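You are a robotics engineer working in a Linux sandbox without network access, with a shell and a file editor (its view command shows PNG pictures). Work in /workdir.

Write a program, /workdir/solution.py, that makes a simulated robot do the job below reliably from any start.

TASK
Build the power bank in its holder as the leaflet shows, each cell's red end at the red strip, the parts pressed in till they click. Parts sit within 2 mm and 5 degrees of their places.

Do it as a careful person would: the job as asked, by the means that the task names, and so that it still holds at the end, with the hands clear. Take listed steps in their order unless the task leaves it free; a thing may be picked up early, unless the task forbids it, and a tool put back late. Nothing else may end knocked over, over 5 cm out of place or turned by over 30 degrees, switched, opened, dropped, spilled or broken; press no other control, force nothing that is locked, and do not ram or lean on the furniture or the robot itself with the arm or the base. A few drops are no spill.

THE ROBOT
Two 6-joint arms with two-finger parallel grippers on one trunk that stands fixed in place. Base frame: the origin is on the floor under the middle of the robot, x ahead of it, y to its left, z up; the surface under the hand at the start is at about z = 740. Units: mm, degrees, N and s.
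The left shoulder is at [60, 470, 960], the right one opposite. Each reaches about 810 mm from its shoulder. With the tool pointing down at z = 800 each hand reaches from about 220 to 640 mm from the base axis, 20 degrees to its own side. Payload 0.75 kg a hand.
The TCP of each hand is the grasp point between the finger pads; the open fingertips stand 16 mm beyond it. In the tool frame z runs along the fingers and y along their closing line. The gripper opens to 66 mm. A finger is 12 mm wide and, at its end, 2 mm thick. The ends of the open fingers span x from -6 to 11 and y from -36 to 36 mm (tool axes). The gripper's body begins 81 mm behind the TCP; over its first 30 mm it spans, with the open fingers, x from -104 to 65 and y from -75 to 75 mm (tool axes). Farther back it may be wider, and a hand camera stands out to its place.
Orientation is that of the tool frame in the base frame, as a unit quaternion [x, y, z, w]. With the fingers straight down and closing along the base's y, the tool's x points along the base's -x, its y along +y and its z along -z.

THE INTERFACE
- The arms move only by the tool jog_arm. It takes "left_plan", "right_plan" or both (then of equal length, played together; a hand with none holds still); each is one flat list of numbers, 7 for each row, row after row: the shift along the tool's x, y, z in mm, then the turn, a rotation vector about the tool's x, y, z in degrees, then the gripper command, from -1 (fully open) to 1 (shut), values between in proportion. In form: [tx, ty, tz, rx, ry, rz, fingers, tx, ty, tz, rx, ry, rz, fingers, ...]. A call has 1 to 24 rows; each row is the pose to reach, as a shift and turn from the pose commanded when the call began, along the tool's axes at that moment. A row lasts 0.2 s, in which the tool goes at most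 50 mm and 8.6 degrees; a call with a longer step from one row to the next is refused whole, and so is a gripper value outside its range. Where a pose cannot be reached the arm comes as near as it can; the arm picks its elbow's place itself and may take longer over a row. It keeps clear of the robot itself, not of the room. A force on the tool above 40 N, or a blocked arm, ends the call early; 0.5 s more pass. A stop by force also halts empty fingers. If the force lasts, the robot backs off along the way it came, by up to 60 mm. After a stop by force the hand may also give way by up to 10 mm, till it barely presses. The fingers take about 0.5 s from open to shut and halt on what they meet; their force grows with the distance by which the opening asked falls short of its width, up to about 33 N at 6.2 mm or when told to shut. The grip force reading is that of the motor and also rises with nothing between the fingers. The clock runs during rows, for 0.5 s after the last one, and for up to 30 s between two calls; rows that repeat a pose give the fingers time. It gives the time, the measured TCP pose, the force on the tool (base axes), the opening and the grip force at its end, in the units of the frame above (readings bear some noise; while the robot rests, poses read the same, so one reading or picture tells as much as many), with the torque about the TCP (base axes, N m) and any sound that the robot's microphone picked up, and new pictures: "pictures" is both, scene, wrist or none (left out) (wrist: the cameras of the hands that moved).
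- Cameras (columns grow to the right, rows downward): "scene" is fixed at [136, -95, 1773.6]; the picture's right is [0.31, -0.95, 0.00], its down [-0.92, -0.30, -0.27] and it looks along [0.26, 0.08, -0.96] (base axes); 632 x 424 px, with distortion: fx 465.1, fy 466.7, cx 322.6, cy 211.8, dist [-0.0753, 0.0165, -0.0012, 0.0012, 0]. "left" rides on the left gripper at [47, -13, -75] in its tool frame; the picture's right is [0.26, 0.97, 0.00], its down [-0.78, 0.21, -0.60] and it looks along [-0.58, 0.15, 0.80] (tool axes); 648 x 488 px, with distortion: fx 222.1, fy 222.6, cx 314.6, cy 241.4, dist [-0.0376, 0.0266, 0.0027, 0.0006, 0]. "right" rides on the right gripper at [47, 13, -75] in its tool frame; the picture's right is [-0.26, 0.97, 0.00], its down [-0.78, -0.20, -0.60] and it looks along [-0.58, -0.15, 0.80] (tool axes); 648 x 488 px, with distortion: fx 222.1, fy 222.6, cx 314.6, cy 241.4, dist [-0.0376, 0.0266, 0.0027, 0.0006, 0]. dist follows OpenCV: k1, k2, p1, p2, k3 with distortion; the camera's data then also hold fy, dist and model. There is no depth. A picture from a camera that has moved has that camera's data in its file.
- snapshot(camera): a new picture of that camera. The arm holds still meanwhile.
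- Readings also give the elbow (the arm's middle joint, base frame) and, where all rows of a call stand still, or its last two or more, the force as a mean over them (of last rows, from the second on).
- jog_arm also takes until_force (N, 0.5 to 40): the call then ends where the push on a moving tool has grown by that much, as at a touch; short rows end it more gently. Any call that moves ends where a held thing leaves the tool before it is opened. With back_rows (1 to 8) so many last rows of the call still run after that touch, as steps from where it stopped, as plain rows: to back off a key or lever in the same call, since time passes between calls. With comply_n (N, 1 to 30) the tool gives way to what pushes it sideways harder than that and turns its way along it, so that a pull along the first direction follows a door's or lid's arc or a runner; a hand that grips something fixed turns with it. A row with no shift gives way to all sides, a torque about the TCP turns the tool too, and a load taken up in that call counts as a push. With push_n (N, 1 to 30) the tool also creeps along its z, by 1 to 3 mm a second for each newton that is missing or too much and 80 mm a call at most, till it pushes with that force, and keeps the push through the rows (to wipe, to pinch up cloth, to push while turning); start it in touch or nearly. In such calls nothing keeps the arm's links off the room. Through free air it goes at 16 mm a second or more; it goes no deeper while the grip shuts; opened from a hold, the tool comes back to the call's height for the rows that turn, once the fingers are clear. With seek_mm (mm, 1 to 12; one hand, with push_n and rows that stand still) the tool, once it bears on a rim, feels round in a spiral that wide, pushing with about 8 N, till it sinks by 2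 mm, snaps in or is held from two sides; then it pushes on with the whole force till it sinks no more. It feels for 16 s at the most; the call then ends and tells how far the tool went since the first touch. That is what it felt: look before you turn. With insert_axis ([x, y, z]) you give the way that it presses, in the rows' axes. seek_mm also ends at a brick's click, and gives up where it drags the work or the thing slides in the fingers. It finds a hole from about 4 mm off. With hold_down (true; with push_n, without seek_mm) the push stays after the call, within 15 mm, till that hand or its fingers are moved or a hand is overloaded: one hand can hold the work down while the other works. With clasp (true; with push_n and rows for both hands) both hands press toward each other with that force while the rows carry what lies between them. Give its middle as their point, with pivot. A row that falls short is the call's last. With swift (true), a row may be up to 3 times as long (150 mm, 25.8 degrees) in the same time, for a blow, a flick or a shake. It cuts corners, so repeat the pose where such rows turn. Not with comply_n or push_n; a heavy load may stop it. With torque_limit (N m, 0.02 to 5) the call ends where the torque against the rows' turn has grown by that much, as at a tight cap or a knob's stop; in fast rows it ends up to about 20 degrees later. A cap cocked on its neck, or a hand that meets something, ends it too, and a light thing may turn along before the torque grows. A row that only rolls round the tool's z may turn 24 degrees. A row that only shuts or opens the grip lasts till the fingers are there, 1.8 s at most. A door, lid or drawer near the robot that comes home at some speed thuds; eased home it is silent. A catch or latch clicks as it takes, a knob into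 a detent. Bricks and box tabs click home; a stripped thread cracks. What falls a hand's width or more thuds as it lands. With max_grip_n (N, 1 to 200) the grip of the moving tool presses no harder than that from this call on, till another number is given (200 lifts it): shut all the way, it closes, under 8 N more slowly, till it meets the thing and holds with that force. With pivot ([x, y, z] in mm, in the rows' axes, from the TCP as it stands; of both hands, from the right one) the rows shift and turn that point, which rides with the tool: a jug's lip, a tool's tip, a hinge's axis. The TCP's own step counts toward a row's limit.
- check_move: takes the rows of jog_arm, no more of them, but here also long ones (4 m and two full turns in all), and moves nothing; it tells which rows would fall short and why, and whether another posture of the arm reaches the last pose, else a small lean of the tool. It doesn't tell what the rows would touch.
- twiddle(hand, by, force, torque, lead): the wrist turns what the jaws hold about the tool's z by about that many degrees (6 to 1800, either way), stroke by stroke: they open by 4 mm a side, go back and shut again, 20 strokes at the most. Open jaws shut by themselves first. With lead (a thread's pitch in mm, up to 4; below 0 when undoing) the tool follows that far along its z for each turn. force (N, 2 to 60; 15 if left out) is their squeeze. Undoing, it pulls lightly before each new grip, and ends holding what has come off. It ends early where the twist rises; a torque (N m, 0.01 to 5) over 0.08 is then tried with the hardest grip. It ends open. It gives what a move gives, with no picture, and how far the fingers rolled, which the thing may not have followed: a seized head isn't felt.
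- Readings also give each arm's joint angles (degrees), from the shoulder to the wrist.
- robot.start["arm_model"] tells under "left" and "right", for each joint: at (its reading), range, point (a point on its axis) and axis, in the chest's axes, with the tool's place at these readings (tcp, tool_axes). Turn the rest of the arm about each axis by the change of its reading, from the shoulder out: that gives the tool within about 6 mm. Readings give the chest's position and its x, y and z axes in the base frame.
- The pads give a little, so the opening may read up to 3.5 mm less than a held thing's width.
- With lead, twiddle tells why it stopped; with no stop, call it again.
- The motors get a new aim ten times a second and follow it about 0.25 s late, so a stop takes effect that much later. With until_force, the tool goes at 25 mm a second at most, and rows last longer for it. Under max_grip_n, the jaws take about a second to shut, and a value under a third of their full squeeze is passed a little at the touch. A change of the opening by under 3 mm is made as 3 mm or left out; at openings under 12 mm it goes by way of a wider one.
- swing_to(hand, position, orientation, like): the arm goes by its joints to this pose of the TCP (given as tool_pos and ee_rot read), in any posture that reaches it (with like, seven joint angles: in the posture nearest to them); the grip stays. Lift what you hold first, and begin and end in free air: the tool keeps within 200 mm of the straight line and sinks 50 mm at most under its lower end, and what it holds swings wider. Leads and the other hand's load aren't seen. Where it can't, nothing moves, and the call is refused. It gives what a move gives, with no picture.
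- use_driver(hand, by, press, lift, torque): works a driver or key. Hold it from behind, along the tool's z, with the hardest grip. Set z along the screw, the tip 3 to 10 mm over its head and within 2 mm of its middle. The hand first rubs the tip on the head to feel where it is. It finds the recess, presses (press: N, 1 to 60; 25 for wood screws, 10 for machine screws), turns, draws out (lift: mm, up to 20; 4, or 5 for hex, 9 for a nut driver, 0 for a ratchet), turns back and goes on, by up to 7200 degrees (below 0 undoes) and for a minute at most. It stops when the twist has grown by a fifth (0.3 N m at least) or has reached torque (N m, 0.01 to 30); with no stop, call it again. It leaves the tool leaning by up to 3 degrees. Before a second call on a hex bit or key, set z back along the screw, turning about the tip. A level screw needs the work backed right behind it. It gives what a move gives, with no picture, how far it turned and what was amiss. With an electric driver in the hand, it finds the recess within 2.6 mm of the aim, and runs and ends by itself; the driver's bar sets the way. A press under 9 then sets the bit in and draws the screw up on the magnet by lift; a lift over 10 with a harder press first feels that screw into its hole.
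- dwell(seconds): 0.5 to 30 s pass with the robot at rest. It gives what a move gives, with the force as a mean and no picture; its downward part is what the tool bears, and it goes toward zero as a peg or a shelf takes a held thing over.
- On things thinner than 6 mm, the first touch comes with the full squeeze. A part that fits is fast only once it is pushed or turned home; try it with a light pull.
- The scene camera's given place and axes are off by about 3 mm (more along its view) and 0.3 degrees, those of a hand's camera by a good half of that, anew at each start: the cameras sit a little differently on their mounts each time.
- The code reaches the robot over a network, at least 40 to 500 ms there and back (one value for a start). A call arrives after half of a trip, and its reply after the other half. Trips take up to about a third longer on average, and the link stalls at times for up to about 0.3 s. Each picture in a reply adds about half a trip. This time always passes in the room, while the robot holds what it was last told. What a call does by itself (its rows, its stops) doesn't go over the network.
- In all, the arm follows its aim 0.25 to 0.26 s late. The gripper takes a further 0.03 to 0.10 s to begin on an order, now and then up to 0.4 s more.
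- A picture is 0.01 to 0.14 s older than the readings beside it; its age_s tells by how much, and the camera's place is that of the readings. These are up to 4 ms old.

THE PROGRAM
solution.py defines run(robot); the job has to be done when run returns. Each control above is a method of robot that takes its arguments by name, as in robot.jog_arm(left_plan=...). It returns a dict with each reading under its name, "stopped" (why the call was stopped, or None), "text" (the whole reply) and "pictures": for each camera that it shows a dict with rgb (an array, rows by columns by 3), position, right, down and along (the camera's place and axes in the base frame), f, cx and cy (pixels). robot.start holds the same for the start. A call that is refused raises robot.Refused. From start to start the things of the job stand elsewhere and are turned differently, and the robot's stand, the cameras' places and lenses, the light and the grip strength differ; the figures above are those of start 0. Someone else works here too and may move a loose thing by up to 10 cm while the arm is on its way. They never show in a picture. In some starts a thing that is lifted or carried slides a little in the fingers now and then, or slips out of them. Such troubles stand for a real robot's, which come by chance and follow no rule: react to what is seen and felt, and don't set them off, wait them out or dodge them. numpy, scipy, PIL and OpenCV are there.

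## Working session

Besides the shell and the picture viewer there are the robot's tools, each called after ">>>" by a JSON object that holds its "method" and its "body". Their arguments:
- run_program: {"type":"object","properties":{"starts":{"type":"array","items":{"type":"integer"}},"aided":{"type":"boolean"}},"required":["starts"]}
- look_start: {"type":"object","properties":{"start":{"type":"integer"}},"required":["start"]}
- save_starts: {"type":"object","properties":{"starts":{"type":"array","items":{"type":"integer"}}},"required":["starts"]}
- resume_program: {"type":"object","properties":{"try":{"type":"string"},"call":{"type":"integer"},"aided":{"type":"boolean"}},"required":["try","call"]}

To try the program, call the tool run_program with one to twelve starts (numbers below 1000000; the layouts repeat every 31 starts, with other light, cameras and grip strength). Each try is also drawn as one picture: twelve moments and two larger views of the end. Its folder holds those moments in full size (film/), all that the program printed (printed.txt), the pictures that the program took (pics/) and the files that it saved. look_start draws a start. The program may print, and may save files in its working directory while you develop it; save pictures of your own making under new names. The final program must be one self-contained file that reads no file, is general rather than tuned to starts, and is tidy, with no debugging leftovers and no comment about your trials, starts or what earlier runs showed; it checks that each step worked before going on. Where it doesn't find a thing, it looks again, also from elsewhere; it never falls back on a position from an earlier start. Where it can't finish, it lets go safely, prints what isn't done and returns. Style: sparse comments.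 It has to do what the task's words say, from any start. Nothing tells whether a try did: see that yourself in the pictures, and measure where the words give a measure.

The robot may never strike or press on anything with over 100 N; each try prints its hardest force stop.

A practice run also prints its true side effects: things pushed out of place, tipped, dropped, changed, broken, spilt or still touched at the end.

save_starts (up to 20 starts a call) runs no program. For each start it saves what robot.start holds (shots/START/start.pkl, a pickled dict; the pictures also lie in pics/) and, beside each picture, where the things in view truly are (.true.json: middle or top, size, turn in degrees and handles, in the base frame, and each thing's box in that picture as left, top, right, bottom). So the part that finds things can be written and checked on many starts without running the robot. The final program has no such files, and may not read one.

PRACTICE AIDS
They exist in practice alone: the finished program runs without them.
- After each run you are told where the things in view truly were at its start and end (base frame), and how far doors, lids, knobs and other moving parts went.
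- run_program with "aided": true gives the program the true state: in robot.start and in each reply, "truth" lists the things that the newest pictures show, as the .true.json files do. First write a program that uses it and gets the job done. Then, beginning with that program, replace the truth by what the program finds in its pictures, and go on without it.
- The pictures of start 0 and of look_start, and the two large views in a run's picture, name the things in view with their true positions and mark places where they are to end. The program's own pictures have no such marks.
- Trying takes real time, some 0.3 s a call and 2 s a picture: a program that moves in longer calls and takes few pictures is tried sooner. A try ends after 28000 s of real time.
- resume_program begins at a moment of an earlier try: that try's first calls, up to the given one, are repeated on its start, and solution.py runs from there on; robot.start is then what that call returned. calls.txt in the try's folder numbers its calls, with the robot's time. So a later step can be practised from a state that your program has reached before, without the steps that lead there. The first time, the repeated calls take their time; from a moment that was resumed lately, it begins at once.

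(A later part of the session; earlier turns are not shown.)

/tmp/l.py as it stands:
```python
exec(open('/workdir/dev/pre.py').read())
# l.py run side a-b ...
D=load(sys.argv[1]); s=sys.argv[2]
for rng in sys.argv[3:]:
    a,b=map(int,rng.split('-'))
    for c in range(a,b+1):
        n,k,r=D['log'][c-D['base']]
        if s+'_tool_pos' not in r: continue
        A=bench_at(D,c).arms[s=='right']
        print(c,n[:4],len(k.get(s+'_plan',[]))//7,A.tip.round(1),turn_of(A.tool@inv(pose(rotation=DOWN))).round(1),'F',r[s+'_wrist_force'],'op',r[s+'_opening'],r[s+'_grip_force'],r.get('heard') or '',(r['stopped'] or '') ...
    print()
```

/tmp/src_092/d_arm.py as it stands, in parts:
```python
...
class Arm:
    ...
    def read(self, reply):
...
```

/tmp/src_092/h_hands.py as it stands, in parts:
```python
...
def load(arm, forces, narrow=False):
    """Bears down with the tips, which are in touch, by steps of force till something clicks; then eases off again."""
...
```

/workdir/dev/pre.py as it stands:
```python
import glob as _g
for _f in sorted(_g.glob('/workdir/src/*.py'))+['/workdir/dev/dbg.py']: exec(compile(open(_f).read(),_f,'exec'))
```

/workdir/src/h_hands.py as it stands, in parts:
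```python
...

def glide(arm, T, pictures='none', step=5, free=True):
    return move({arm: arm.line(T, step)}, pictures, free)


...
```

>>> {"method": "run_program", "body": {"starts": [311,313,317,318,319,320], "aided": true}}

```text
start 311: the program ran to its end; ended at 1463 s after 621 calls; force stops 0; side effects: none; picture: runs/093_start311/film.png
truly, at the start (base frame, mm): red contact strip middle [629.0, 192.0, 754.0], turned -88.0 degrees; white contact strip middle [584.0, 190.0, 754.0], turned -89.0 degrees; protection board middle [549.0, -252.0, 754.0], turned -93.0 degrees; round cell middle [322.0, 288.0, 749.0], turned 17.0 degrees; round cell middle [406.0, 186.0, 755.0], turned 92.0 degrees; round cell middle [326.0, 115.0, 749.0], turned -14.0 degrees; round cell middle [570.0, 248.0, 755.0], turned 165.0 degrees; round cell middle [504.0, 189.0, 755.0], turned -88.0 degrees; round cell middle [530.0, 132.0, 757.0], turned 66.0 degrees; charger board middle [518.0, -333.0, 759.0], turned -97.0 degrees; charge gauge middle [393.0, -233.0, 751.0], turned -158.0 degrees; power button middle [671.0, -176.0, 744.0], turned -121.0 degrees; torch module middle [338.0, -197.0, 745.0], turned 87.0 degrees; upper shell middle [415.0, -78.0, 767.0], turned -81.0 degrees; thumb nut middle [450.0, 345.0, 758.0], turned -90.0 degrees; parts board middle [511.0, 189.0, 746.0], turned -88.0 degrees
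truly, at the end (base frame, mm): upper shell middle [535.0, -35.0, 773.0], turned -90.0 degrees; thumb nut middle [450.0, 445.0, 758.0], turned -90.0 degrees; thumb nut middle [450.0, 495.0, 758.0], turned -90.0 degrees; thumb nut middle [450.0, 395.0, 758.0], turned -90.0 degrees; rubber cushion middle [498.0, 445.0, 755.0], turned -90.0 degrees; rubber cushion middle [498.0, 495.0, 755.0], turned -90.0 degrees; thumb nut middle [450.0, 345.0, 758.0], turned -90.0 degrees; rubber cushion middle [498.0, 395.0, 755.0], turned -90.0 degrees; stop peg middle [542.0, 445.0, 760.0], turned -90.0 degrees; stop peg middle [542.0, 495.0, 760.0], turned -90.0 degrees; stop peg middle [542.0, 395.0, 760.0], turned -90.0 degrees; rubber cushion middle [498.0, 345.0, 755.0], turned -90.0 degrees; parts board middle [540.0, 420.0, 748.0], turned -90.0 degrees; stop peg middle [542.0, 345.0, 760.0], turned -90.0 degrees; cross bar middle [585.0, 420.0, 759.0], turned 0.0 degrees; parts board middle [475.0, -283.0, 747.0], turned -93.0 degrees
The power bank is built.
steps ch76 to126 ga172 bu217 gu255 re295 wh334 ce388 ce430 ce485 ce519 ce554 ce585 li617 | clicks 11 calls 621 cpu 106

start 313: the program ran to its end; ended at 1091 s after 380 calls; force stops 3, the hardest at 40 N; side effects: pb shell on the floor; pb board on the floor; pb gauge on the floor; pb button on the floor; pb torch on the floor; picture: runs/093_start313/film.png
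truly, at the start (base frame, mm): red contact strip middle [628.0, 200.0, 754.0], turned -90.0 degrees; white contact strip middle [582.0, 200.0, 754.0], turned -90.0 degrees; protection board middle [628.0, -230.0, 754.0], turned -85.0 degrees; round cell middle [408.0, 280.0, 755.0], turned 79.0 degrees; round cell middle [321.0, 249.0, 749.0], turned 86.0 degrees; round cell middle [320.0, 136.0, 749.0], turned 176.0 degrees; round cell middle [503.0, 254.0, 755.0], turned -90.0 degrees; round cell middle [444.0, 185.0, 755.0], turned -65.0 degrees; round cell middle [502.0, 89.0, 749.0], turned -67.0 degrees; charger board middle [609.0, -315.0, 759.0], turned -89.0 degrees; charge gauge middle [644.0, -74.0, 745.0], turned -68.0 degrees; power button middle [645.0, -171.0, 744.0], turned 98.0 degrees; torch module middle [421.0, -223.0, 745.0], turned -37.0 degrees; upper shell middle [375.0, -78.0, 767.0], turned -98.0 degrees; parts board middle [510.0, 200.0, 746.0], turned -90.0 degrees; thumb nut middle [450.0, 345.0, 758.0], turned -90.0 degrees
truly, at the end (base frame, mm): round cell middle [408.0, 280.0, 755.0], turned 79.0 degrees; round cell middle [321.0, 249.0, 749.0], turned 86.0 degrees; round cell middle [320.0, 136.0, 749.0], turned 176.0 degrees; round cell middle [444.0, 185.0, 755.0], turned -65.0 degrees; round cell middle [502.0, 89.0, 749.0], turned -67.0 degrees; upper shell middle [375.0, -78.0, 767.0], turned -100.0 degrees; thumb nut middle [450.0, 445.0, 758.0], turned -90.0 degrees; thumb nut middle [450.0, 495.0, 758.0], turned -90.0 degrees; thumb nut middle [450.0, 395.0, 758.0], turned -90.0 degrees; rubber cushion middle [498.0, 445.0, 755.0], turned -90.0 degrees; rubber cushion middle [498.0, 495.0, 755.0], turned -90.0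 degrees; thumb nut middle [450.0, 345.0, 758.0], turned -90.0 degrees; rubber cushion middle [498.0, 395.0, 755.0], turned -90.0 degrees; stop peg middle [542.0, 445.0, 760.0], turned -90.0 degrees; stop peg middle [542.0, 495.0, 760.0], turned -90.0 degrees; stop peg middle [542.0, 395.0, 760.0], turned -90.0 degrees
141 SET DOWN
141 FETCH True
212 SETBACK in check_grip the button is not in the fingers as it should be
300 SETBACK in seat the button does not go in
313 SETBACK in pick the button is not where it was
329 SETBACK in check_grip the button is not in the fingers as it should be
337  in place button False 0.01 true [307 -34  24] t28 y-92 14-34
Stopped, since no button was found.
Not put in: button, guard, red strip, white strip, cell, cell, cell, cell, cell, cell, lid.
steps ch78 to118 ga204 | clicks 3 calls 380 cpu 135

start 317: the program ran to its end; ended at 1758 s after 774 calls; force stops 1, the hardest at 40 N; side effects: none; picture: runs/093_start317/film.png
truly, at the start (base frame, mm): red contact strip middle [639.0, 203.0, 754.0], turned -91.0 degrees; white contact strip middle [593.0, 204.0, 754.0], turned -91.0 degrees; protection board middle [524.0, -246.0, 754.0], turned -108.0 degrees; round cell middle [322.0, 182.0, 749.0], turned -146.0 degrees; round cell middle [416.0, 207.0, 755.0], turned 89.0 degrees; round cell middle [416.0, 124.0, 755.0], turned 104.0 degrees; round cell middle [515.0, 259.0, 755.0], turned -91.0 degrees; round cell middle [514.0, 205.0, 755.0], turned -91.0 degrees; round cell middle [530.0, 100.0, 752.0], turned 130.0 degrees; charger board middle [473.0, -317.0, 759.0], turned -111.0 degrees; charge gauge middle [505.0, -202.0, 751.0], turned 168.0 degrees; power button middle [387.0, -320.0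, 750.0], turned -144.0 degrees; torch module middle [332.0, 20.0, 745.0], turned -50.0 degrees; upper shell middle [420.0, -23.0, 767.0], turned -81.0 degrees; parts board middle [445.0, -258.0, 747.0], turned -108.0 degrees; lower shell middle [535.0, -35.0, 762.0], turned -90.0 degrees
truly, at the end (base frame, mm): upper shell middle [535.0, -35.0, 773.0], turned -90.0 degrees; thumb nut middle [450.0, 445.0, 758.0], turned -90.0 degrees; thumb nut middle [450.0, 495.0, 758.0], turned -90.0 degrees; thumb nut middle [450.0, 395.0, 758.0], turned -90.0 degrees; rubber cushion middle [498.0, 445.0, 755.0], turned -90.0 degrees; rubber cushion middle [498.0, 495.0, 755.0], turned -90.0 degrees; thumb nut middle [450.0, 345.0, 758.0], turned -90.0 degrees; rubber cushion middle [498.0, 395.0, 755.0], turned -90.0 degrees; stop peg middle [542.0, 445.0, 760.0], turned -90.0 degrees; stop peg middle [542.0, 495.0, 760.0], turned -90.0 degrees; stop peg middle [542.0, 395.0, 760.0], turned -90.0 degrees; rubber cushion middle [498.0, 345.0, 755.0], turned -90.0 degrees; parts board middle [540.0, 420.0, 748.0], turned -90.0 degrees; stop peg middle [542.0, 345.0, 760.0], turned -90.0 degrees; cross bar middle [585.0, 420.0, 759.0], turned 0.0 degrees; clamp base middle [525.0, 645.0, 770.0], turned -90.0 degrees
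80 SETBACK in pick a pose is out of reach
257 SETBACK in seat the button does not go in
266 SET DOWN
746 SETBACK in close the lid does not click
The power bank is built.
steps ch75 to126 ga171 bu327 gu362 re422 wh466 ce522 ce576 ce621 ce655 ce690 ce725 li770 | clicks 11 calls 774 cpu 122

start 318: the program ran to its end; ended at 2193 s after 785 calls; force stops 3, the hardest at 44 N; side effects: none; picture: runs/093_start318/film.png
truly, at the start (base frame, mm): red contact strip middle [628.0, 200.0, 754.0], turned -90.0 degrees; white contact strip middle [582.0, 200.0, 754.0], turned -90.0 degrees; protection board middle [595.0, -254.0, 754.0], turned -95.0 degrees; round cell middle [334.0, 251.0, 752.0], turned -127.0 degrees; round cell middle [405.0, 200.0, 755.0], turned 90.0 degrees; round cell middle [334.0, 157.0, 749.0], turned -27.0 degrees; round cell middle [503.0, 254.0, 755.0], turned -90.0 degrees; round cell middle [503.0, 200.0, 755.0], turned -90.0 degrees; round cell middle [515.0, 112.0, 755.0], turned 27.0 degrees; charger board middle [561.0, -335.0, 759.0], turned -99.0 degrees; charge gauge middle [362.0, -150.0, 745.0], turned -149.0 degrees; power button middle [426.0, 23.0, 744.0], turned -166.0 degrees; torch module middle [640.0, -108.0, 745.0], turned 40.0 degrees; upper shell middle [348.0, -18.0, 767.0], turned -98.0 degrees; lower shell middle [535.0, -35.0, 762.0], turned -90.0 degrees; parts board middle [510.0, 200.0, 746.0], turned -90.0 degrees
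truly, at the end (base frame, mm): upper shell middle [535.0, -35.0, 773.0], turned -90.0 degrees; thumb nut middle [450.0, 495.0, 758.0], turned -90.0 degrees; thumb nut middle [450.0, 445.0, 758.0], turned -90.0 degrees; thumb nut middle [450.0, 395.0, 758.0], turned -90.0 degrees; rubber cushion middle [498.0, 495.0, 755.0], turned -90.0 degrees; rubber cushion middle [498.0, 445.0, 755.0], turned -90.0 degrees; rubber cushion middle [498.0, 395.0, 755.0], turned -90.0 degrees; thumb nut middle [450.0, 345.0, 758.0], turned -90.0 degrees; stop peg middle [542.0, 495.0, 760.0], turned -90.0 degrees; stop peg middle [542.0, 445.0, 760.0], turned -90.0 degrees; stop peg middle [542.0, 395.0, 760.0], turned -90.0 degrees; rubber cushion middle [498.0, 345.0, 755.0], turned -90.0 degrees; parts board middle [540.0, 420.0, 748.0], turned -90.0 degrees; stop peg middle [542.0, 345.0, 760.0], turned -90.0 degrees; cross bar middle [585.0, 420.0, 759.0], turned 0.0 degrees; clamp base middle [525.0, 645.0, 770.0], turned -90.0 degrees
45 SETBACK in check_grip the charger is not in the fingers as it should be
60 SETBACK in check_grip the charger is not in the fingers as it should be
79 SETBACK in check_grip the charger is not in the fingers as it should be
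326 SETBACK in seat the button does not go in
The power bank is built.
steps ch128 to177 ga255 bu378 gu418 re471 wh510 ce557 ce605 ce650 ce683 ce714 ce742 li781 | clicks 11 calls 785 cpu 124

start 319: the program ran to its end; ended at 1567 s after 676 calls; force stops 3, the hardest at 44 N; side effects: none; picture: runs/093_start319/film.png
truly, at the start (base frame, mm): red contact strip middle [577.0, 188.0, 754.0], turned -88.0 degrees; white contact strip middle [532.0, 186.0, 754.0], turned -88.0 degrees; protection board middle [546.0, -247.0, 754.0], turned -91.0 degrees; round cell middle [278.0, 281.0, 749.0], turned -27.0 degrees; round cell middle [292.0, 143.0, 753.0], turned -104.0 degrees; round cell middle [322.0, 35.0, 749.0], turned 91.0 degrees; round cell middle [450.0, 237.0, 755.0], turned -88.0 degrees; round cell middle [452.0, 183.0, 755.0], turned -88.0 degrees; round cell middle [513.0, 143.0, 755.0], turned -155.0 degrees; charger board middle [517.0, -329.0, 759.0], turned -95.0 degrees; charge gauge middle [432.0, -317.0, 751.0], turned -137.0 degrees; power button middle [391.0, 8.0, 744.0], turned -147.0 degrees; torch module middle [411.0, -58.0, 745.0], turned 167.0 degrees; upper shell middle [317.0, -59.0, 767.0], turned -87.0 degrees; parts board middle [459.0, 183.0, 746.0], turned -88.0 degrees; lower shell middle [485.0, -35.0, 762.0], turned -90.0 degrees
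truly, at the end (base frame, mm): upper shell middle [485.0, -35.0, 773.0], turned -90.0 degrees; thumb nut middle [400.0, 445.0, 758.0], turned -90.0 degrees; thumb nut middle [400.0, 495.0, 758.0], turned -90.0 degrees; thumb nut middle [400.0, 395.0, 758.0], turned -90.0 degrees; rubber cushion middle [448.0, 445.0, 755.0], turned -90.0 degrees; rubber cushion middle [448.0, 495.0, 755.0], turned -90.0 degrees; stop peg middle [492.0, 445.0, 760.0], turned -90.0 degrees; stop peg middle [492.0, 495.0, 760.0], turned -90.0 degrees; rubber cushion middle [448.0, 395.0, 755.0], turned -90.0 degrees; stop peg middle [492.0, 395.0, 760.0], turned -90.0 degrees; thumb nut middle [400.0, 345.0, 758.0], turned -90.0 degrees; parts board middle [490.0, 420.0, 748.0], turned -90.0 degrees; rubber cushion middle [448.0, 345.0, 755.0], turned -90.0 degrees; cross bar middle [535.0, 420.0, 759.0], turned 0.0 degrees; stop peg middle [492.0, 345.0, 760.0], turned -90.0 degrees; cross bar middle [579.0, 420.0, 759.0], turned 0.0 degrees
139 SETBACK in find_hold the gauge is not seen in the fingers
263 SETBACK in seat the button does not go in
610 SHOVE True [76.  3. -3.]
The power bank is built.
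steps ch75 to124 ga188 bu309 gu339 re379 wh418 ce462 ce506 ce537 ce566 ce597 ce644 li672 | clicks 11 calls 676 cpu 151

start 320: the program ran to its end; ended at 1550 s after 684 calls; force stops 0; side effects: none; picture: runs/093_start320/film.png
truly, at the start (base frame, mm): red contact strip middle [578.0, 250.0, 754.0], turned -90.0 degrees; white contact strip middle [532.0, 250.0, 754.0], turned -90.0 degrees; protection board middle [549.0, -209.0, 754.0], turned -91.0 degrees; round cell middle [409.0, 308.0, 755.0], turned 167.0 degrees; round cell middle [355.0, 250.0, 755.0], turned 90.0 degrees; round cell middle [335.0, 105.0, 749.0], turned 102.0 degrees; round cell middle [453.0, 304.0, 755.0], turned -90.0 degrees; round cell middle [474.0, 248.0, 757.0], turned 67.0 degrees; round cell middle [470.0, 147.0, 752.0], turned -62.0 degrees; charger board middle [521.0, -291.0, 759.0], turned -95.0 degrees; charge gauge middle [390.0, -58.0, 745.0], turned 26.0 degrees; power button middle [663.0, -272.0, 744.0], turned -22.0 degrees; torch module middle [316.0, -267.0, 745.0], turned -66.0 degrees; upper shell middle [310.0, -35.0, 767.0], turned -92.0 degrees; parts board middle [460.0, 250.0, 746.0], turned -90.0 degrees; thumb nut middle [400.0, 395.0, 758.0], turned -90.0 degrees
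truly, at the end (base frame, mm): upper shell middle [485.0, 15.0, 773.0], turned -90.0 degrees; thumb nut middle [400.0, 445.0, 758.0], turned -90.0 degrees; thumb nut middle [400.0, 495.0, 758.0], turned -90.0 degrees; thumb nut middle [400.0, 395.0, 758.0], turned -90.0 degrees; rubber cushion middle [448.0, 445.0, 755.0], turned -90.0 degrees; rubber cushion middle [448.0, 495.0, 755.0], turned -90.0 degrees; thumb nut middle [400.0, 545.0, 758.0], turned -90.0 degrees; stop peg middle [492.0, 445.0, 760.0], turned -90.0 degrees; stop peg middle [492.0, 495.0, 760.0], turned -90.0 degrees; rubber cushion middle [448.0, 395.0, 755.0], turned -90.0 degrees; rubber cushion middle [448.0, 545.0, 755.0], turned -90.0 degrees; stop peg middle [492.0, 395.0, 760.0], turned -90.0 degrees; stop peg middle [492.0, 545.0, 760.0], turned -90.0 degrees; parts board middle [490.0, 470.0, 748.0], turned -90.0 degrees; cross bar middle [535.0, 470.0, 759.0], turned 0.0 degrees; cross bar middle [579.0, 470.0, 759.0], turned 0.0 degrees
263 SETBACK in seat the button does not go in
329 SETBACK in seat an arm is off its way
The power bank is built.
steps ch73 to117 ga174 bu308 gu353 re414 wh443 ce475 ce509 ce541 ce573 ce606 ce639 li680 | clicks 11 calls 684 cpu 110
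```

```bash
cd /workdir; awk '$1>=204 && $1<=338' runs/093_start313/trace.txt | cut -c1-200
```

```text
204 DONE gauge
205  look [ 0.22 -0.02 -0.98] 131
205 EXAMINE button True [ 644.9 -180.2  744.5] z[0.99 0.13 0.  ] h98 true [ 645 -171  744] t90 y98 739-750
205 PLAN button None
206  look [ 0.21 -0.03 -0.98] 131
206 EXAMINE button True [ 645.  -180.2  744.5] z[0.99 0.12 0.  ] h97 true [ 645 -171  744] t90 y98 739-750
206 PLAN button None
207  refit [ 1.2  1.2 -2.4] [0. 0. 0.] sc 1.23 sh 0.82 [ 646.2 -179.   742.1] z[0.99 0.13 0.  ] h97 true [ 645 -171  744] t90 y98 739-750
208  refit [-0.5  0.2  0.3] [0. 0. 0.] sc 1.30 sh 0.84 [ 645.7 -178.9  742.4] z[ 0.99  0.13 -0.  ] h97 true [ 645 -171  744] t90 y98 739-750
212 SETBACK in check_grip the button is not in the fingers as it should be
218  look [ 0.46  0.24 -0.85] 190
219  look [ 0.2  -0.01 -0.98] 192
219 STOCK short 0.95 [ 558 -280  748] | long  0.98 [514 192 746] | lid 1.21 [377 -83 766] | cell 1.15 [448 178 755] | cell 1.14 [505  82 748] | cell 1.13 [414 274 755] | cell 1.08 [509 246 753] | cell
220  look [ 0.21 -0.02 -0.98] 130
220 EXAMINE button True [ 663.  -179.1  744.5] z[ 1.   -0.03  0.  ] h88 true [ 664 -170  744] t90 y89 739-750
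220 PLAN button pick:r/42@0 rest:r/48@0 pick:r/12@0 seat:r/12@0
222  refit [ 2.  -0.8 -2.1] [ 0. -0.  0.] sc 1.25 sh 0.82 [ 665.  -179.9  742.4] z[-1.    0.03 -0.  ] h88 true [ 664 -170  744] t90 y89 739-750
223  refit [-0.1  0.3  0.1] [0. 0. 0.] sc 1.30 sh 0.83 [ 665.  -179.6  742.6] z[-1.    0.03 -0.  ] h88 true [ 664 -170  744] t90 y89 739-750
230  hold d [-1.  -0.  -0.1] [ 0.  -0.7  0. ] sh 0.38 op 7.6 true [ 663 -169  778] t89 y89 772-783
230  picked
230 PLAN button rest:r/48@0 pick:r/12@0 seat:r/12@0
231  bearing True [-0.5 -0.2  2.2] sh 0.86 rel [-138.6   -9.9   26.5] [-0.8 -0.8  0. ] sh 0.69 true [ 372 -111  797] t1 y42 789-806
235 PLAN button pick:r/12@0 seat:r/12@0
236  refit [ 0.8  0.3 -1.4] [0. 0. 0.] sc 1.22 sh 0.87 [ 374.  -112.8  779.9] z[-0. -0.  1.] h126 true [ 373 -108  782] t0 y41 773-790
237  refit [0.  0.3 0.3] [ 0. -0.  0.] sc 1.17 sh 0.73 [ 374.  -112.5  780.1] z[-0. -0.  1.] h126 true [ 373 -108  782] t0 y41 773-790
241  hold d [ 0.1 -0.   0. ] [ 0. -0.  0.] sh 0.54 op 7.5 true [ 373 -108  815] t1 y42 806-823
241  picked
241 PLAN button seat:r/12@0
243  hold d [ 0.1 -0.2  0.1] [ 0.  0. -0.] sh 0.70 op 7.5 true [512 -98 794] t1 y-161 785-802
243  bearing True [0.6 0.1 0.7] sh 0.73 rel [ 1.9  0.9 21.8] [ 0.5  0.5 -0. ] sh 0.67 true [512 -98 794] t1 y-161 785-802
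244  bearing True [ 0.2  0.  -0. ] sh 0.75 rel [-1.   0.8  9.3] [ 0.1 -0.1  0. ] sh 0.80 true [509 -98 781] t0 y-160 773-790
248  bearing True [-0.2  0.3  0.1] sh 0.78 rel [0.6 1.  5.6] [-0.1 -0.3  0. ] sh 0.73 true [511 -98 778] t0 y-160 769-786
254  load False 1 [ 0.5  0.2 -0.8] [4.3, 3.6, 6.7] 
255  bearing True [-0.4  0.5 -0. ] sh 0.78 rel [-0.1  0.2 -2.8] [-0.3 -0.3 -0. ] sh 0.76 true [ 510 -100  769] t0 y-160 760-777
255  touch [0.6 0.  0. ] ends [ 0.6 -0.  -0. ] [0.6 0.  0. ] true [ 510 -100  769] t0 y-160 760-777
261  load False 5 [-2.3 -0.  -2.9] [11.4, 8.8, 29.2] stopped in row 3 (right hand): the force on the tool passed its limit at 40 N (the readings are from after the stop); the commanded pose is now the
262  bearing False [0. 0. 0.] sh 0.20 rel [ 3.1  2.6 13.1] [ 0.2 -1.2  0. ] sh 0.61 true [514 -97 784] t4 y-158 776-793
267  bearing True [ 0.   0.6 -3.7] sh 0.72 rel [-0.8 -0.  -1.9] [0.6 0.9 0. ] sh 0.80 true [ 510 -100  773] t2 y-158 764-782
273  load False 1 [-0.1 -0.5 -0.1] [2.3, 1.6, 4.8] 
274  bearing True [-0.1  1.  -0.1] sh 0.69 rel [-0.7  0.  -2.3] [0.4 0.4 0. ] sh 0.81 true [ 510 -101  773] t3 y-157 764-782
274  touch [-0.1 -0.2  0. ] ends [-0.1 -0.2  0. ] [-0.1 -0.2 -0. ] true [ 510 -101  773] t3 y-157 764-782
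280  load False 5 [-0.9 -0.8 -0.1] [5.1, 3.9, 32.3] stopped in row 3 (right hand): the force on the tool passed its limit at 40 N (the readings are from after the stop); the commanded pose is now the 
281  bearing False [0. 0. 0.] sh 0.20 rel [ 3.8  2.5 18.1] [ 1.1 -0.6 -0. ] sh 0.72 true [514 -98 791] t3 y-157 782-799
286  bearing True [ 0.1  0.1 -2.5] sh 0.65 rel [ 0.1 -0.1 -0.2] [0.7 0.5 0. ] sh 0.79 true [ 510 -101  775] t3 y-157 766-784
292  load False 1 [ 0.3 -0.2 -0.7] [-4.3, -3.8, 3.8] 
293  bearing True [-0.6 -0.2  2. ] sh 0.69 rel [ 0.1 -0.2 -0.4] [-0.7 -0.2 -0. ] sh 0.81 true [ 511 -101  773] t3 y-157 764-782
293  touch [ 0.2 -0.2  0. ] ends [ 0.2 -0.2 -0.1] [ 0.2 -0.2  0.1] true [ 511 -101  773] t3 y-157 764-782
299  load False 5 [-0.9 -0.4 -0.5] [10.6, 8.0, 31.7] stopped in row 3 (right hand): the force on the tool passed its limit at 40 N (the readings are from after the stop); the commanded pose is now the
300 SETBACK in seat the button does not go in
303 PLAN button rest:r/12@-0 pick:r/54@0 rest:r/36@0 pick:r/54@0 seat:r/36@0
306  bearing True [-0.7  0.5  1.2] sh 0.73 rel [-134.    35.5   26.4] [-2.  -1.8  0. ] sh 0.76 true [376 -66 795] t2 y-104 786-803
310 PLAN button pick:r/54@0 rest:r/36@0 pick:r/54@0 seat:r/36@0
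313  refit [-4.3 -0.3  5.2] [-0.  0.  0.] sc 0.01 sh 0.07 [375.5 -67.2 786.4] z[-0.  0. -1.] h51 true [301 -34  25] t30 y-93 15-34
313 SETBACK in pick the button is not where it was
317  look [ 0.08  0.02 -1.  ] 106
317 EXAMINE button False [375.5 -67.2 786.4] z[-0.  0. -1.] h51 true [302 -34  24] t30 y-92 15-34
319  look [ 0.33  0.22 -0.92] 190
321  look [ 0.03 -0.26 -0.97] 191
321 STOCK short 0.95 [ 558 -280  748] | long  0.98 [514 192 746] | lid 1.29 [377 -83 765] | cell 0.75 [448 177 755] | cell 1.14 [505  82 748] | cell 1.13 [414 274 755] | cell 1.08 [509 246 753] | cell
322  look [-0.04 -0.11 -0.99] 109
322 EXAMINE button True [ 339.7 -139.5  780.5] z[-0.  0.  1.] h45 true [304 -33  24] t29 y-92 15-34
322 PLAN button pick:r/12@0 seat:r/12@0
324  refit [-2.3  1.5 -0.8] [0. 0. 0.] sc 0.97 sh 0.43 [ 337.3 -138.   779.7] z[ 0. -0.  1.] h-45 true [304 -33  24] t29 y-92 15-34
325  refit [-0.1 -2.6 -3.3] [-0.  0. -0.] sc 0.95 sh 0.34 [ 337.2 -140.6  776.4] z[0. 0. 1.] h-45 true [305 -33  24] t29 y-92 15-34
329 SETBACK in check_grip the button is not in the fingers as it should be
335  look [ 0.45  0.25 -0.86] 187
336  look [ 0.09 -0.24 -0.97] 192
336 STOCK short 0.95 [ 558 -280  748] | long  0.98 [514 192 746] | lid 0.98 [377 -84 764] | cell 0.75 [448 177 755] | cell 1.14 [505  82 748] | cell 1.13 [414 274 755] | cell 1.08 [509 246 753] | cell
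337  look [ 0.01  0.06 -1.  ] 131
337  in place button False 0.01 true [307 -34  24] t28 y-92 14-34
```

View /workdir/runs/093_start313/film.png

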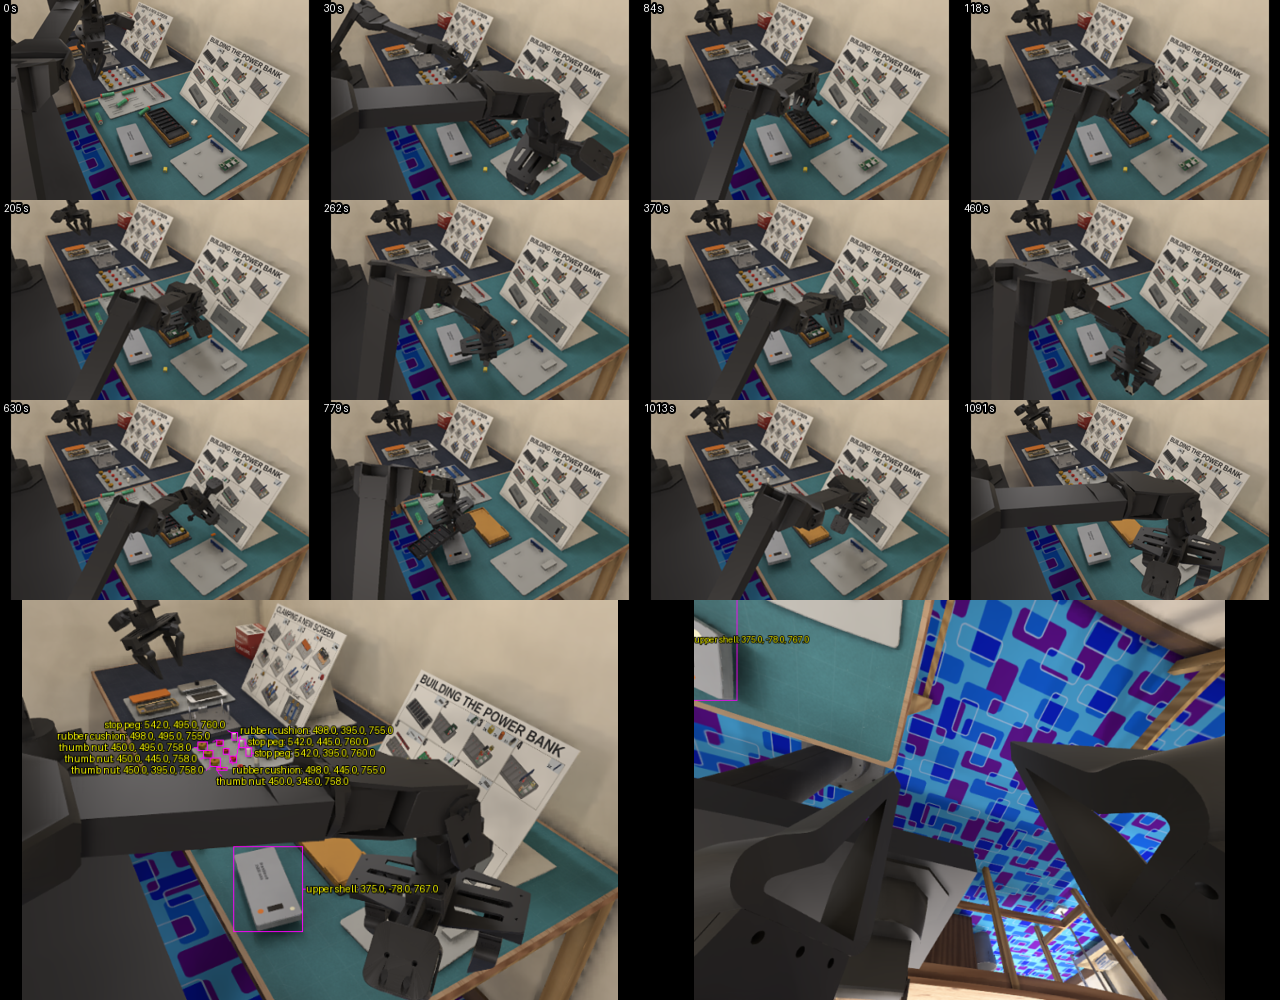

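```bash
cd /workdir && python /tmp/l.py 093_start313 right 253-268 278-282 297-312 | cut -c1-170; cat > /tmp/j5.py <<'EOF'
exec(open('/workdir/dev/pre.py').read())
D=load('093_start313')
for c in (259,260,261,262):
    r=D['log'][c][2]
    print(c,[k for k in r if k not in('pictures','truth')][-8:], r['text'][-300:].replace('\n',' | '))
for c,(n,k,r) in enumerate(D['log']):
    if r.get('heard'): print(c,r['heard'])
EOF
python /tmp/j5.py
```

```text
253 jog_ 3 [ 511.5 -106.5  766. ] [  17.6    2.  -164.7] F [4.3, 3.6, 6.7] op 7.5 32.9  
254 jog_ 2 [ 511.6 -106.4  766. ] [  17.6    2.  -164.6] F [5.8, 5.1, 5.1] op 7.5 33.2  
256 jog_ 3 [ 510.2 -105.9  765. ] [  17.9    1.7 -164.8] F [1.0, 1.2, 9.6] op 7.5 33.4  
257 jog_ 3 [ 510.2 -105.9  764.9] [  17.8    1.6 -164.7] F [-2.9, -2.5, 16.9] op 7.5 33.3  
258 jog_ 3 [ 510.1 -105.8  764.7] [  17.7    1.6 -164.7] F [3.7, 3.6, 21.2] op 7.5 33.5  
259 jog_ 3 [ 509.9 -105.9  764.5] [  17.7    1.5 -164.7] F [3.1, 3.1, 27.0] op 7.5 33.1  
260 jog_ 3 [ 509.9 -106.   764.1] [  17.7    1.4 -164.9] F [11.4, 8.8, 29.2] op 7.6 33.3  
261 jog_ 3 [ 508.8 -105.9  763. ] [  17.5    1.4 -164.9] F [-2.2, -1.6, 2.6] op 7.6 33.2  stopped in row 3 (right hand): the force
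262 jog_ 5 [ 513.6 -103.4  779.1] [  19.3    2.2 -164.8] F [2.3, 1.5, -6.4] op 7.6 32.9  
263 swin 0 [ 514.1 -102.6  779.5] [  19.4    2.5 -164.8] F [3.3, 3.1, -1.1] op 7.6 33.4  
264 jog_ 7 [ 509.3 -105.6  768.4] [  17.5    2.2 -164.8] F [1.4, 2.2, 2.9] op 7.6 32.7  
265 jog_ 3 [ 509.4 -106.3  768.6] [  17.4    2.1 -164.9] F [-2.9, -1.7, -4.5] op 7.6 32.6  
266 jog_ 3 [ 509.7 -106.7  767.7] [  17.2    1.9 -164.9] F [-12.3, -10.6, 1.5] op 7.6 33.3  
268 jog_ 6 [ 509.5 -108.8  766. ] [  16.8    1.6 -165. ] F [8.1, 7.4, -7.2] op 7.6 32.7  

278 jog_ 3 [ 508.9 -106.8  763.1] [  16.6    2.5 -165.2] F [5.2, 5.6, 27.5] op 7.6 33.0  
279 jog_ 3 [ 509.  -106.8  763. ] [  16.6    2.5 -165.1] F [5.1, 3.9, 32.3] op 7.6 32.7  
280 jog_ 3 [ 508.8 -106.9  763.6] [  16.6    2.5 -165.1] F [-1.6, -0.6, 2.3] op 7.6 33.1  stopped in row 3 (right hand): the force
281 jog_ 5 [ 513.6 -103.5  781.8] [  18.5    3.7 -165.1] F [-0.5, -1.7, -7.3] op 7.6 32.8  
282 swin 0 [ 513.  -103.7  782.1] [  18.3    3.7 -165.2] F [-3.1, -2.5, -2.1] op 7.6 33.3  

297 jog_ 3 [ 509.5 -106.   762.7] [  17.4    0.9 -165.1] F [8.7, 6.9, 27.3] op 7.6 33.0  
298 jog_ 3 [ 509.3 -106.1  762.6] [  17.3    0.9 -165.3] F [10.6, 8.0, 31.7] op 7.6 32.8  
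299 jog_ 3 [ 508.8 -106.5  762.9] [  17.2    0.8 -165.3] F [-2.0, -2.4, 2.0] op 7.6 32.7  stopped in row 3 (right hand): the force
300 jog_ 5 [ 514.9 -102.2  782.7] [  19.3    2.1 -165.2] F [5.6, 4.1, -6.9] op 7.6 33.3  
301 swin 0 [ 514.9 -102.2  782.7] [  19.3    2.1 -165.2] F [4.8, 4.6, -6.2] op 7.6 33.0  
302 jog_ 8 [517.9 -99.7 835.6] [  21.4    3.4 -165.1] F [-1.5, -2.0, -6.2] op 7.6 33.3  
303 swin 0 [517.1 -99.8 839.3] [  22.6    0.9 -164.6] F [5.0, 4.8, -1.7] op 7.6 32.9  
304 jog_ 24 [462.9 -80.7 844.3] [ -1.4 -16.4  69.4] F [11.7, 11.9, -3.1] op 7.6 32.9  
305 jog_ 24 [390.3 -69.2 804.9] [ 13.5   1.3 -85.1] F [5.6, 4.9, -0.5] op 7.6 33.0  
306 jog_ 9 [376.8 -72.3 789.8] [  12.1    4.9 -110.4] F [2.3, 1.3, 2.7] op 7.6 33.6  
307 jog_ 6 [377.7 -70.  780.6] [  12.     7.4 -112.9] F [-0.8, -1.0, 6.6] op 7.6 33.0  
308 jog_ 7 [378.8 -68.3 780.4] [  12.5    7.7 -113. ] F [-3.8, -5.5, 11.3] op 7.6 32.6  
309 jog_ 3 [380.7 -67.7 779.9] [  13.     7.9 -113.2] F [-1.5, -1.7, 9.1] op 18.1 0.1  
310 jog_ 8 [380.4 -67.2 816.6] [  13.6    8.1 -112.8] F [-1.5, -0.6, -6.1] op 18.6 0.1  
311 jog_ 24 [362.  -80.3 820.3] [15.9 14.6 -3.7] F [-7.3, -6.7, 1.9] op 32.5 0.0 thud, thud, thud 
312 jog_ 24 [355.1 -79.5 824.9] [ 60.2 -14.2 118.7] F [-10.2, -6.4, 2.7] op 32.5 0.0  

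259 ['right_ft_torque', 'right_opening', 'right_grip_force', 'right_joint angles', 'right_elbow', "right joints allow a turn about the tool's z of", 'chest position', 'chest axes'] 
260 ['right_ft_torque', 'right_opening', 'right_grip_force', 'right_joint angles', 'right_elbow', "right joints allow a turn about the tool's z of", 'chest position', 'chest axes'] 
261 ['right_grip_force', 'right_joint angles', 'right_elbow', "right joints allow a turn about the tool's z of", 'chest position', 'chest axes', 'stops so far', 'stopped in row 3 (right hand)'] 
262 ['right_opening', 'right_grip_force', 'right_joint angles', 'right_elbow', "right joints allow a turn about the tool's z of", 'chest position', 'chest axes', 'stops so far'] 
75 snap
113 snap
199 snap
311 thud, thud, thud
```

```bash
cd /workdir && grep " load .* [2-9] \[\|load True" runs/093_start313/trace.txt | cut -c1-120; cat > /tmp/j5.py <<'EOF'
exec(open('/workdir/dev/pre.py').read())
D=load('093_start313')
for c in (255,262,267,274,281,300,306,313,337):
    r=D['log'][c][2]
    T=r.get('truth') or []
    print(c,[(t['name'],t['centre'],t['tilt'],t['yaw']) for t in T if t['name'] in('lower shell','charger board','power button','charge gauge')])
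print(D['log'][261][2]['text'])
EOF
python /tmp/j5.py; grep -n "^26[01] " runs/093_start313/calls.txt | cut -c1-200; grep -h "load .* [0-9] \[.*stopped" runs/0[89]*/trace.txt | cut -c1-70
```

```text
76  load True 4 [ 0.5  0.9 -2.4] [16.2, 13.8, 25.8] 
114  load True 1 [-0.3  0.2 -1.1] [-5.6, -5.3, 10.1] 
200  load True 2 [ 0.1 -0.2 -1.2] [4.2, 3.8, 18.7] 
261  load False 5 [-2.3 -0.  -2.9] [11.4, 8.8, 29.2] stopped in row 3 (right hand): the force on the tool passed its lim
280  load False 5 [-0.9 -0.8 -0.1] [5.1, 3.9, 32.3] stopped in row 3 (right hand): the force on the tool passed its limi
299  load False 5 [-0.9 -0.4 -0.5] [10.6, 8.0, 31.7] stopped in row 3 (right hand): the force on the tool passed its lim
255 [('charger board', [535.0, -107.0, 762.0], 0, -90.0), ('charge gauge', [535.0, -99.0, 768.0], 0, 90.0), ('power button', [510.0, -100.0, 769.0], 0, -160.0), ('lower shell', [535.0, -35.0, 762.0], 0, -90.0)]
262 [('charger board', [539.0, -104.0, 779.0], 3, -90.0), ('charge gauge', [539.0, -96.0, 785.0], 3, 90.0), ('power button', [514.0, -97.0, 784.0], 4, -158.0), ('lower shell', [539.0, -32.0, 778.0], 3, -89.0)]
267 [('charger board', [535.0, -107.0, 768.0], 2, -90.0), ('charge gauge', [535.0, -100.0, 773.0], 2, 90.0), ('power button', [510.0, -100.0, 773.0], 2, -158.0), ('lower shell', [535.0, -36.0, 766.0], 2, -90.0)]
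274 [('charger board', [535.0, -108.0, 768.0], 2, -90.0), ('charge gauge', [535.0, -101.0, 773.0], 2, 90.0), ('power button', [510.0, -101.0, 773.0], 3, -157.0), ('lower shell', [535.0, -37.0, 765.0], 2, -90.0)]
281 [('charger board', [539.0, -105.0, 786.0], 3, -90.0), ('charge gauge', [539.0, -98.0, 792.0], 3, 90.0), ('power button', [514.0, -98.0, 791.0], 3, -157.0), ('lower shell', [539.0, -34.0, 784.0], 3, -90.0)]
300 [('charger board', [541.0, -103.0, 788.0], 4, -90.0), ('charge gauge', [540.0, -96.0, 793.0], 4, 90.0), ('power button', [515.0, -97.0, 792.0], 4, -157.0), ('lower shell', [540.0, -32.0, 785.0], 4, -89.0)]
306 [('charger board', [390.0, -44.0, 789.0], 4, -15.0), ('charge gauge', [382.0, -42.0, 794.0], 4, 165.0), ('power button', [376.0, -66.0, 795.0], 2, -104.0), ('lower shell', [321.0, -26.0, 784.0], 4, -15.0)]
313 [('charger board', [305.0, -9.0, 16.0], 30, -3.0), ('charge gauge', [301.0, -9.0, 25.0], 30, 177.0), ('power button', [301.0, -34.0, 25.0], 30, -93.0)]
337 [('charger board', [311.0, -9.0, 15.0], 28, -2.0), ('charge gauge', [307.0, -9.0, 24.0], 28, 178.0), ('power button', [307.0, -34.0, 24.0], 28, -92.0)]

260:260 705.8 s jog_arm
261:261 707.5 s jog_arm
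765  load True 5 [-2.2 -1.4 -2.3] [6.2, 5.5, 33.8] stopped in row 3 (r
199  load True 4 [-0.1 -0.  -1.3] [-1.3, -2.1, 26.0] stopped in row 3 
813  load True 3 [-1.1 -0.8 -1.2] [8.3, 7.2, 25.4] stopped in row 3 (r
86  load True 4 [-1.8  1.2 -0.5] [16.6, 18.1, 24.5] stopped in row 3 (
87  load False 3 [-2.1  1.9  1.1] [15.0, 15.6, 20.4] stopped in row 3 
202  load False 4 [-3.   0.8 -0.9] [2.3, 1.7, 24.6] stopped in row 3 (
415  load False 4 [-1.6 -0.9 -1.2] [10.6, 11.8, 28.3] stopped in row 3
236  load False 5 [ 0.4 -0.3 -1.8] [2.5, -6.2, 35.4] stopped in row 3 
249  load False 4 [ 0.8  0.  -0.1] [0.9, -3.3, 31.2] stopped in row 3 
267  load False 5 [ 0.3  0.1 -0. ] [-4.4, 3.4, 38.8] stopped in row 3 
236  load False 5 [ 0.2 -0.2 -0.2] [8.1, 8.8, 31.3] stopped in row 3 (
244  load False 5 [-0.2 -1.2  0.1] [10.7, 14.5, 26.9] stopped in row 3
260  load False 5 [-0.8 -1.2 -0.1] [1.1, 3.8, 34.1] stopped in row 3 (
419  load True 4 [-0.9 -4.4 -0.9] [6.6, 5.1, 27.6] stopped in row 3 (r
416  load False 5 [ -3.2 -17.9 -15.9] [1.5, -0.6, 33.2] stopped in row
415  load True 4 [-0.4 -1.4 -0.9] [-6.1, -10.2, 28.6] stopped in row 3
261  load False 5 [-2.3 -0.  -2.9] [11.4, 8.8, 29.2] stopped in row 3 
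280  load False 5 [-0.9 -0.8 -0.1] [5.1, 3.9, 32.3] stopped in row 3 (
299  load False 5 [-0.9 -0.4 -0.5] [10.6, 8.0, 31.7] stopped in row 3 
256  load False 5 [-0.2 -0.2 -0. ] [-0.3, -0.8, 33.5] stopped in row 3
294  load False 5 [-0.6  0.4 -3. ] [3.9, 5.8, 35.4] stopped in row 3 (
310  load False 5 [ 0.7  0.8 -0.4] [-3.4, -0.8, 35.8] stopped in row 3
325  load False 4 [ 0.9  0.9 -0.2] [-2.1, -0.8, 35.2] stopped in row 3
224  load False 5 [ 0.6 -0.2 -1. ] [0.5, -1.4, 34.4] stopped in row 3 
238  load False 5 [0.7 1.  0.4] [0.2, -0.4, 34.9] stopped in row 3 (ri
262  load False 4 [ 0.1  0.4 -0.2] [-0.4, 0.1, 32.8] stopped in row 3 
```

```bash
cd /workdir && for r in 093_start317 093_start318 093_start319 093_start320 089_start253 089_start273; do echo == $r; awk '/DONE gauge/{f=1} /DONE button/{f=0} f' runs/$r/trace.txt | grep " touch\| load .* [2-9] \[\|load True\|SETBACK" | cut -c1-130; done
```

```text
== 093_start317
208  touch [ 0.6 -0.2  0. ] ends [ 0.6 -0.2 -0. ] [ 0.6 -0.2  0. ] true [ 511 -100  768] t180 y-95 760-777
215  load False 6 [-1.6 -0.  -5.1] [4.9, 3.5, 32.0] 
227  touch [-0.7 -0.6  0. ] ends [-0.7 -0.6 -0. ] [-0.7 -0.6  0. ] true [ 509 -100  770] t180 y-95 762-778
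234  load False 6 [-0.2  0.2 -2. ] [10.1, 9.1, 35.1] 
242  touch [2.3 0.7 1. ] ends [2.3 0.7 1. ] [2.2 0.7 1. ] true [512 -99 771] t179 y-95 763-780
250  touch [ 0.1 -0.6  0. ] ends [ 0.1 -0.6  0. ] [ 0.  -0.6 -0. ] true [ 509 -100  768] t179 y-95 760-777
256  load False 5 [-0.2 -0.2 -0. ] [-0.3, -0.8, 33.5] stopped in row 3 (right hand): the force on the tool passed its limit at 40 
257 SETBACK in seat the button does not go in
320  touch [ 0.1 -0.3  0. ] ends [ 0.1 -0.3 -0. ] [ 0.1 -0.3  0. ] true [ 510 -100  769] t0 y-72 761-778
323  load True 2 [-0.   0.1 -1.2] [0.7, 0.1, 15.8] 
== 093_start318
288  touch [ 0.4 -0.1  0. ] ends [ 0.4 -0.1 -0. ] [ 0.4 -0.1  0. ] true [510 -99 768] t179 y179 760-777
294  load False 5 [-0.6  0.4 -3. ] [3.9, 5.8, 35.4] stopped in row 3 (right hand): the force on the tool passed its limit at 40 N 
304  touch [-0.1 -0.4  0. ] ends [-0.1 -0.4  0. ] [-0.1 -0.4 -0. ] true [509 -99 769] t180 y179 760-777
310  load False 5 [ 0.7  0.8 -0.4] [-3.4, -0.8, 35.8] stopped in row 3 (right hand): the force on the tool passed its limit at 40 
320  touch [ 0.1 -0.6  0. ] ends [ 0.1 -0.6 -0. ] [ 0.1 -0.6  0. ] true [510 -99 768] t180 y179 760-777
325  load False 4 [ 0.9  0.9 -0.2] [-2.1, -0.8, 35.2] stopped in row 3 (right hand): the force on the tool passed its limit at 44 
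326 SETBACK in seat the button does not go in
371  touch [ 1.2 -0.1  0. ] ends [ 1.2 -0.1  0. ] [ 1.2 -0.1 -0. ] true [511 -99 770] t2 y-124 761-778
374  load True 2 [-0.6  0.3 -0.6] [0.1, -1.4, 18.0] 
== 093_start319
218  touch [0.7 0.  0. ] ends [ 0.7  0.  -0. ] [0.7 0.1 0. ] true [461 -99 768] t180 y168 760-777
224  load False 5 [ 0.6 -0.2 -1. ] [0.5, -1.4, 34.4] stopped in row 3 (right hand): the force on the tool passed its limit at 40 N
232  touch [1. 0. 0.] ends [1. 0. 0.] [ 1.  0. -0.] true [460 -99 769] t179 y162 760-777
238  load False 5 [0.7 1.  0.4] [0.2, -0.4, 34.9] stopped in row 3 (right hand): the force on the tool passed its limit at 44 N (t
248  touch [2.4 1.3 2.6] ends [2.4 1.3 2.7] [2.4 1.3 2.6] true [462 -97 771] t175 y164 762-780
257  touch [ 1.4 -0.   0.6] ends [ 1.5 -0.   0.6] [ 1.4 -0.   0.6] true [461 -99 769] t175 y164 760-778
262  load False 4 [ 0.1  0.4 -0.2] [-0.4, 0.1, 32.8] stopped in row 3 (right hand): the force on the tool passed its limit at 42 N
263 SETBACK in seat the button does not go in
303  touch [0.5 0.4 0. ] ends [ 0.5  0.4 -0. ] [0.5 0.4 0. ] true [461 -98 770] t0 y-71 762-778
305  load True 1 [-0.2 -0.  -1.6] [-0.9, -0.4, 9.4] 
== 093_start320
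212  touch [ 0.2 -0.5  0. ] ends [ 0.2 -0.5 -0. ] [ 0.2 -0.5  0. ] true [459 -50 768] t180 y105 760-777
219  load False 6 [-1.4 -0.1 -3.6] [10.7, 11.1, 33.2] 
231  touch [ 0.1 -0.5  0. ] ends [ 0.1 -0.5 -0. ] [ 0.1 -0.5  0. ] true [460 -50 768] t179 y105 760-777
238  load False 6 [-0.2  0.6  0.9] [5.2, 5.7, 33.4] 
247  touch [1.7 2.2 2.3] ends [1.7 2.2 2.4] [1.7 2.2 2.3] true [461 -47 771] t178 y105 763-780
255  touch [ 0.1 -0.4  0. ] ends [ 0.1 -0.4  0. ] [ 0.1 -0.4 -0. ] true [459 -49 768] t178 y105 760-777
262  load False 6 [ 0.3 -0.6 -0.6] [3.0, 2.6, 37.1] 
263 SETBACK in seat the button does not go in
301  touch [-0.1 -0.3  0. ] ends [-0.1 -0.3 -0. ] [-0.1 -0.3  0. ] true [459 -50 769] t0 y38 761-778
304  load True 2 [ 0.4  0.4 -1.4] [1.1, 2.8, 18.5] 
== 089_start253
230  touch [ 0.2 -0.6  0. ] ends [ 0.2 -0.6  0. ] [ 0.2 -0.6 -0. ] true [460   0 768] t180 y-145 760-777
236  load False 5 [ 0.4 -0.3 -1.8] [2.5, -6.2, 35.4] stopped in row 3 (left hand): the force on the tool passed its limit at 41 N 
244  touch [-0.  -0.5  0. ] ends [-0.  -0.5  0. ] [-0.1 -0.5 -0. ] true [460   0 768] t180 y-145 760-777
249  load False 4 [ 0.8  0.  -0.1] [0.9, -3.3, 31.2] stopped in row 3 (left hand): the force on the tool passed its limit at 40 N 
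261  touch [ 0.4 -0.5  0. ] ends [ 0.4 -0.5 -0. ] [ 0.4 -0.5  0. ] true [461   0 768] t180 y-144 760-777
267  load False 5 [ 0.3  0.1 -0. ] [-4.4, 3.4, 38.8] stopped in row 3 (left hand): the force on the tool passed its limit at 43 N 
268 SETBACK in seat the button does not go in
299  touch [-0.  -0.2  0. ] ends [-0.  -0.2 -0. ] [-0.1 -0.2  0. ] true [459   1 769] t1 y135 761-778
301  load True 1 [ 0.1 -0.  -1.1] [-1.7, 2.9, 9.4] 
== 089_start273
238  touch [-0.5 -0.4  0. ] ends [-0.4 -0.4  0. ] [-0.5 -0.4 -0. ] true [509  50 768] t178 y-112 760-777
244  load False 5 [-0.2 -1.2  0.1] [10.7, 14.5, 26.9] stopped in row 3 (right hand): the force on the tool passed its limit at 43 
254  touch [-0.3 -1.   0. ] ends [-0.3 -0.9  0. ] [-0.3 -1.  -0. ] true [510  51 769] t174 y-111 760-778
260  load False 5 [-0.8 -1.2 -0.1] [1.1, 3.8, 34.1] stopped in row 3 (right hand): the force on the tool passed its limit at 42 N 
269  touch [2.7 1.2 3.2] ends [2.7 1.2 3.3] [2.7 1.2 3.2] true [513  53 772] t173 y-110 763-781
280  touch [-0.   1.2  2.1] ends [-0.   1.2  2.1] [-0.   1.2  2.1] true [510  53 771] t173 y-110 762-780
287  load False 6 [-0.2 -2.8 -2.6] [8.8, 10.0, 33.3] 
288 SETBACK in seat the button does not go in
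316  touch [0.2 0.3 0.9] ends [0.2 0.3 0.9] [0.2 0.3 0.9] true [510  51 769] t1 y142 761-778
318  load True 1 [-0.3 -0.5 -1.4] [1.8, -2.9, 13.6] 
```

```bash
cd /workdir && cat > solution.py <<'EOF'
def run(robot):
    print(robot.start['text'][-900:])
    r = robot.dwell(seconds=1)
    print(r.get('heard'), r['text'][-300:])
    print([(t['name'], t['centre'], t['tilt'], t['yaw']) for t in robot.snapshot(camera='right').get('truth', []) if t['name'] in ('charger board', 'power button', 'charge gauge')])
EOF
cat runs/0[5-9]*/trace.txt | awk '/DONE gauge/{f=1} /DONE button/{f=0} /DONE/{if($3!="gauge")f=0} f' | grep "load True" | awk '{print $4}' | sort | uniq -c
```

```text
      7 -1
     65 1
     24 2
      2 3
      2 4
```

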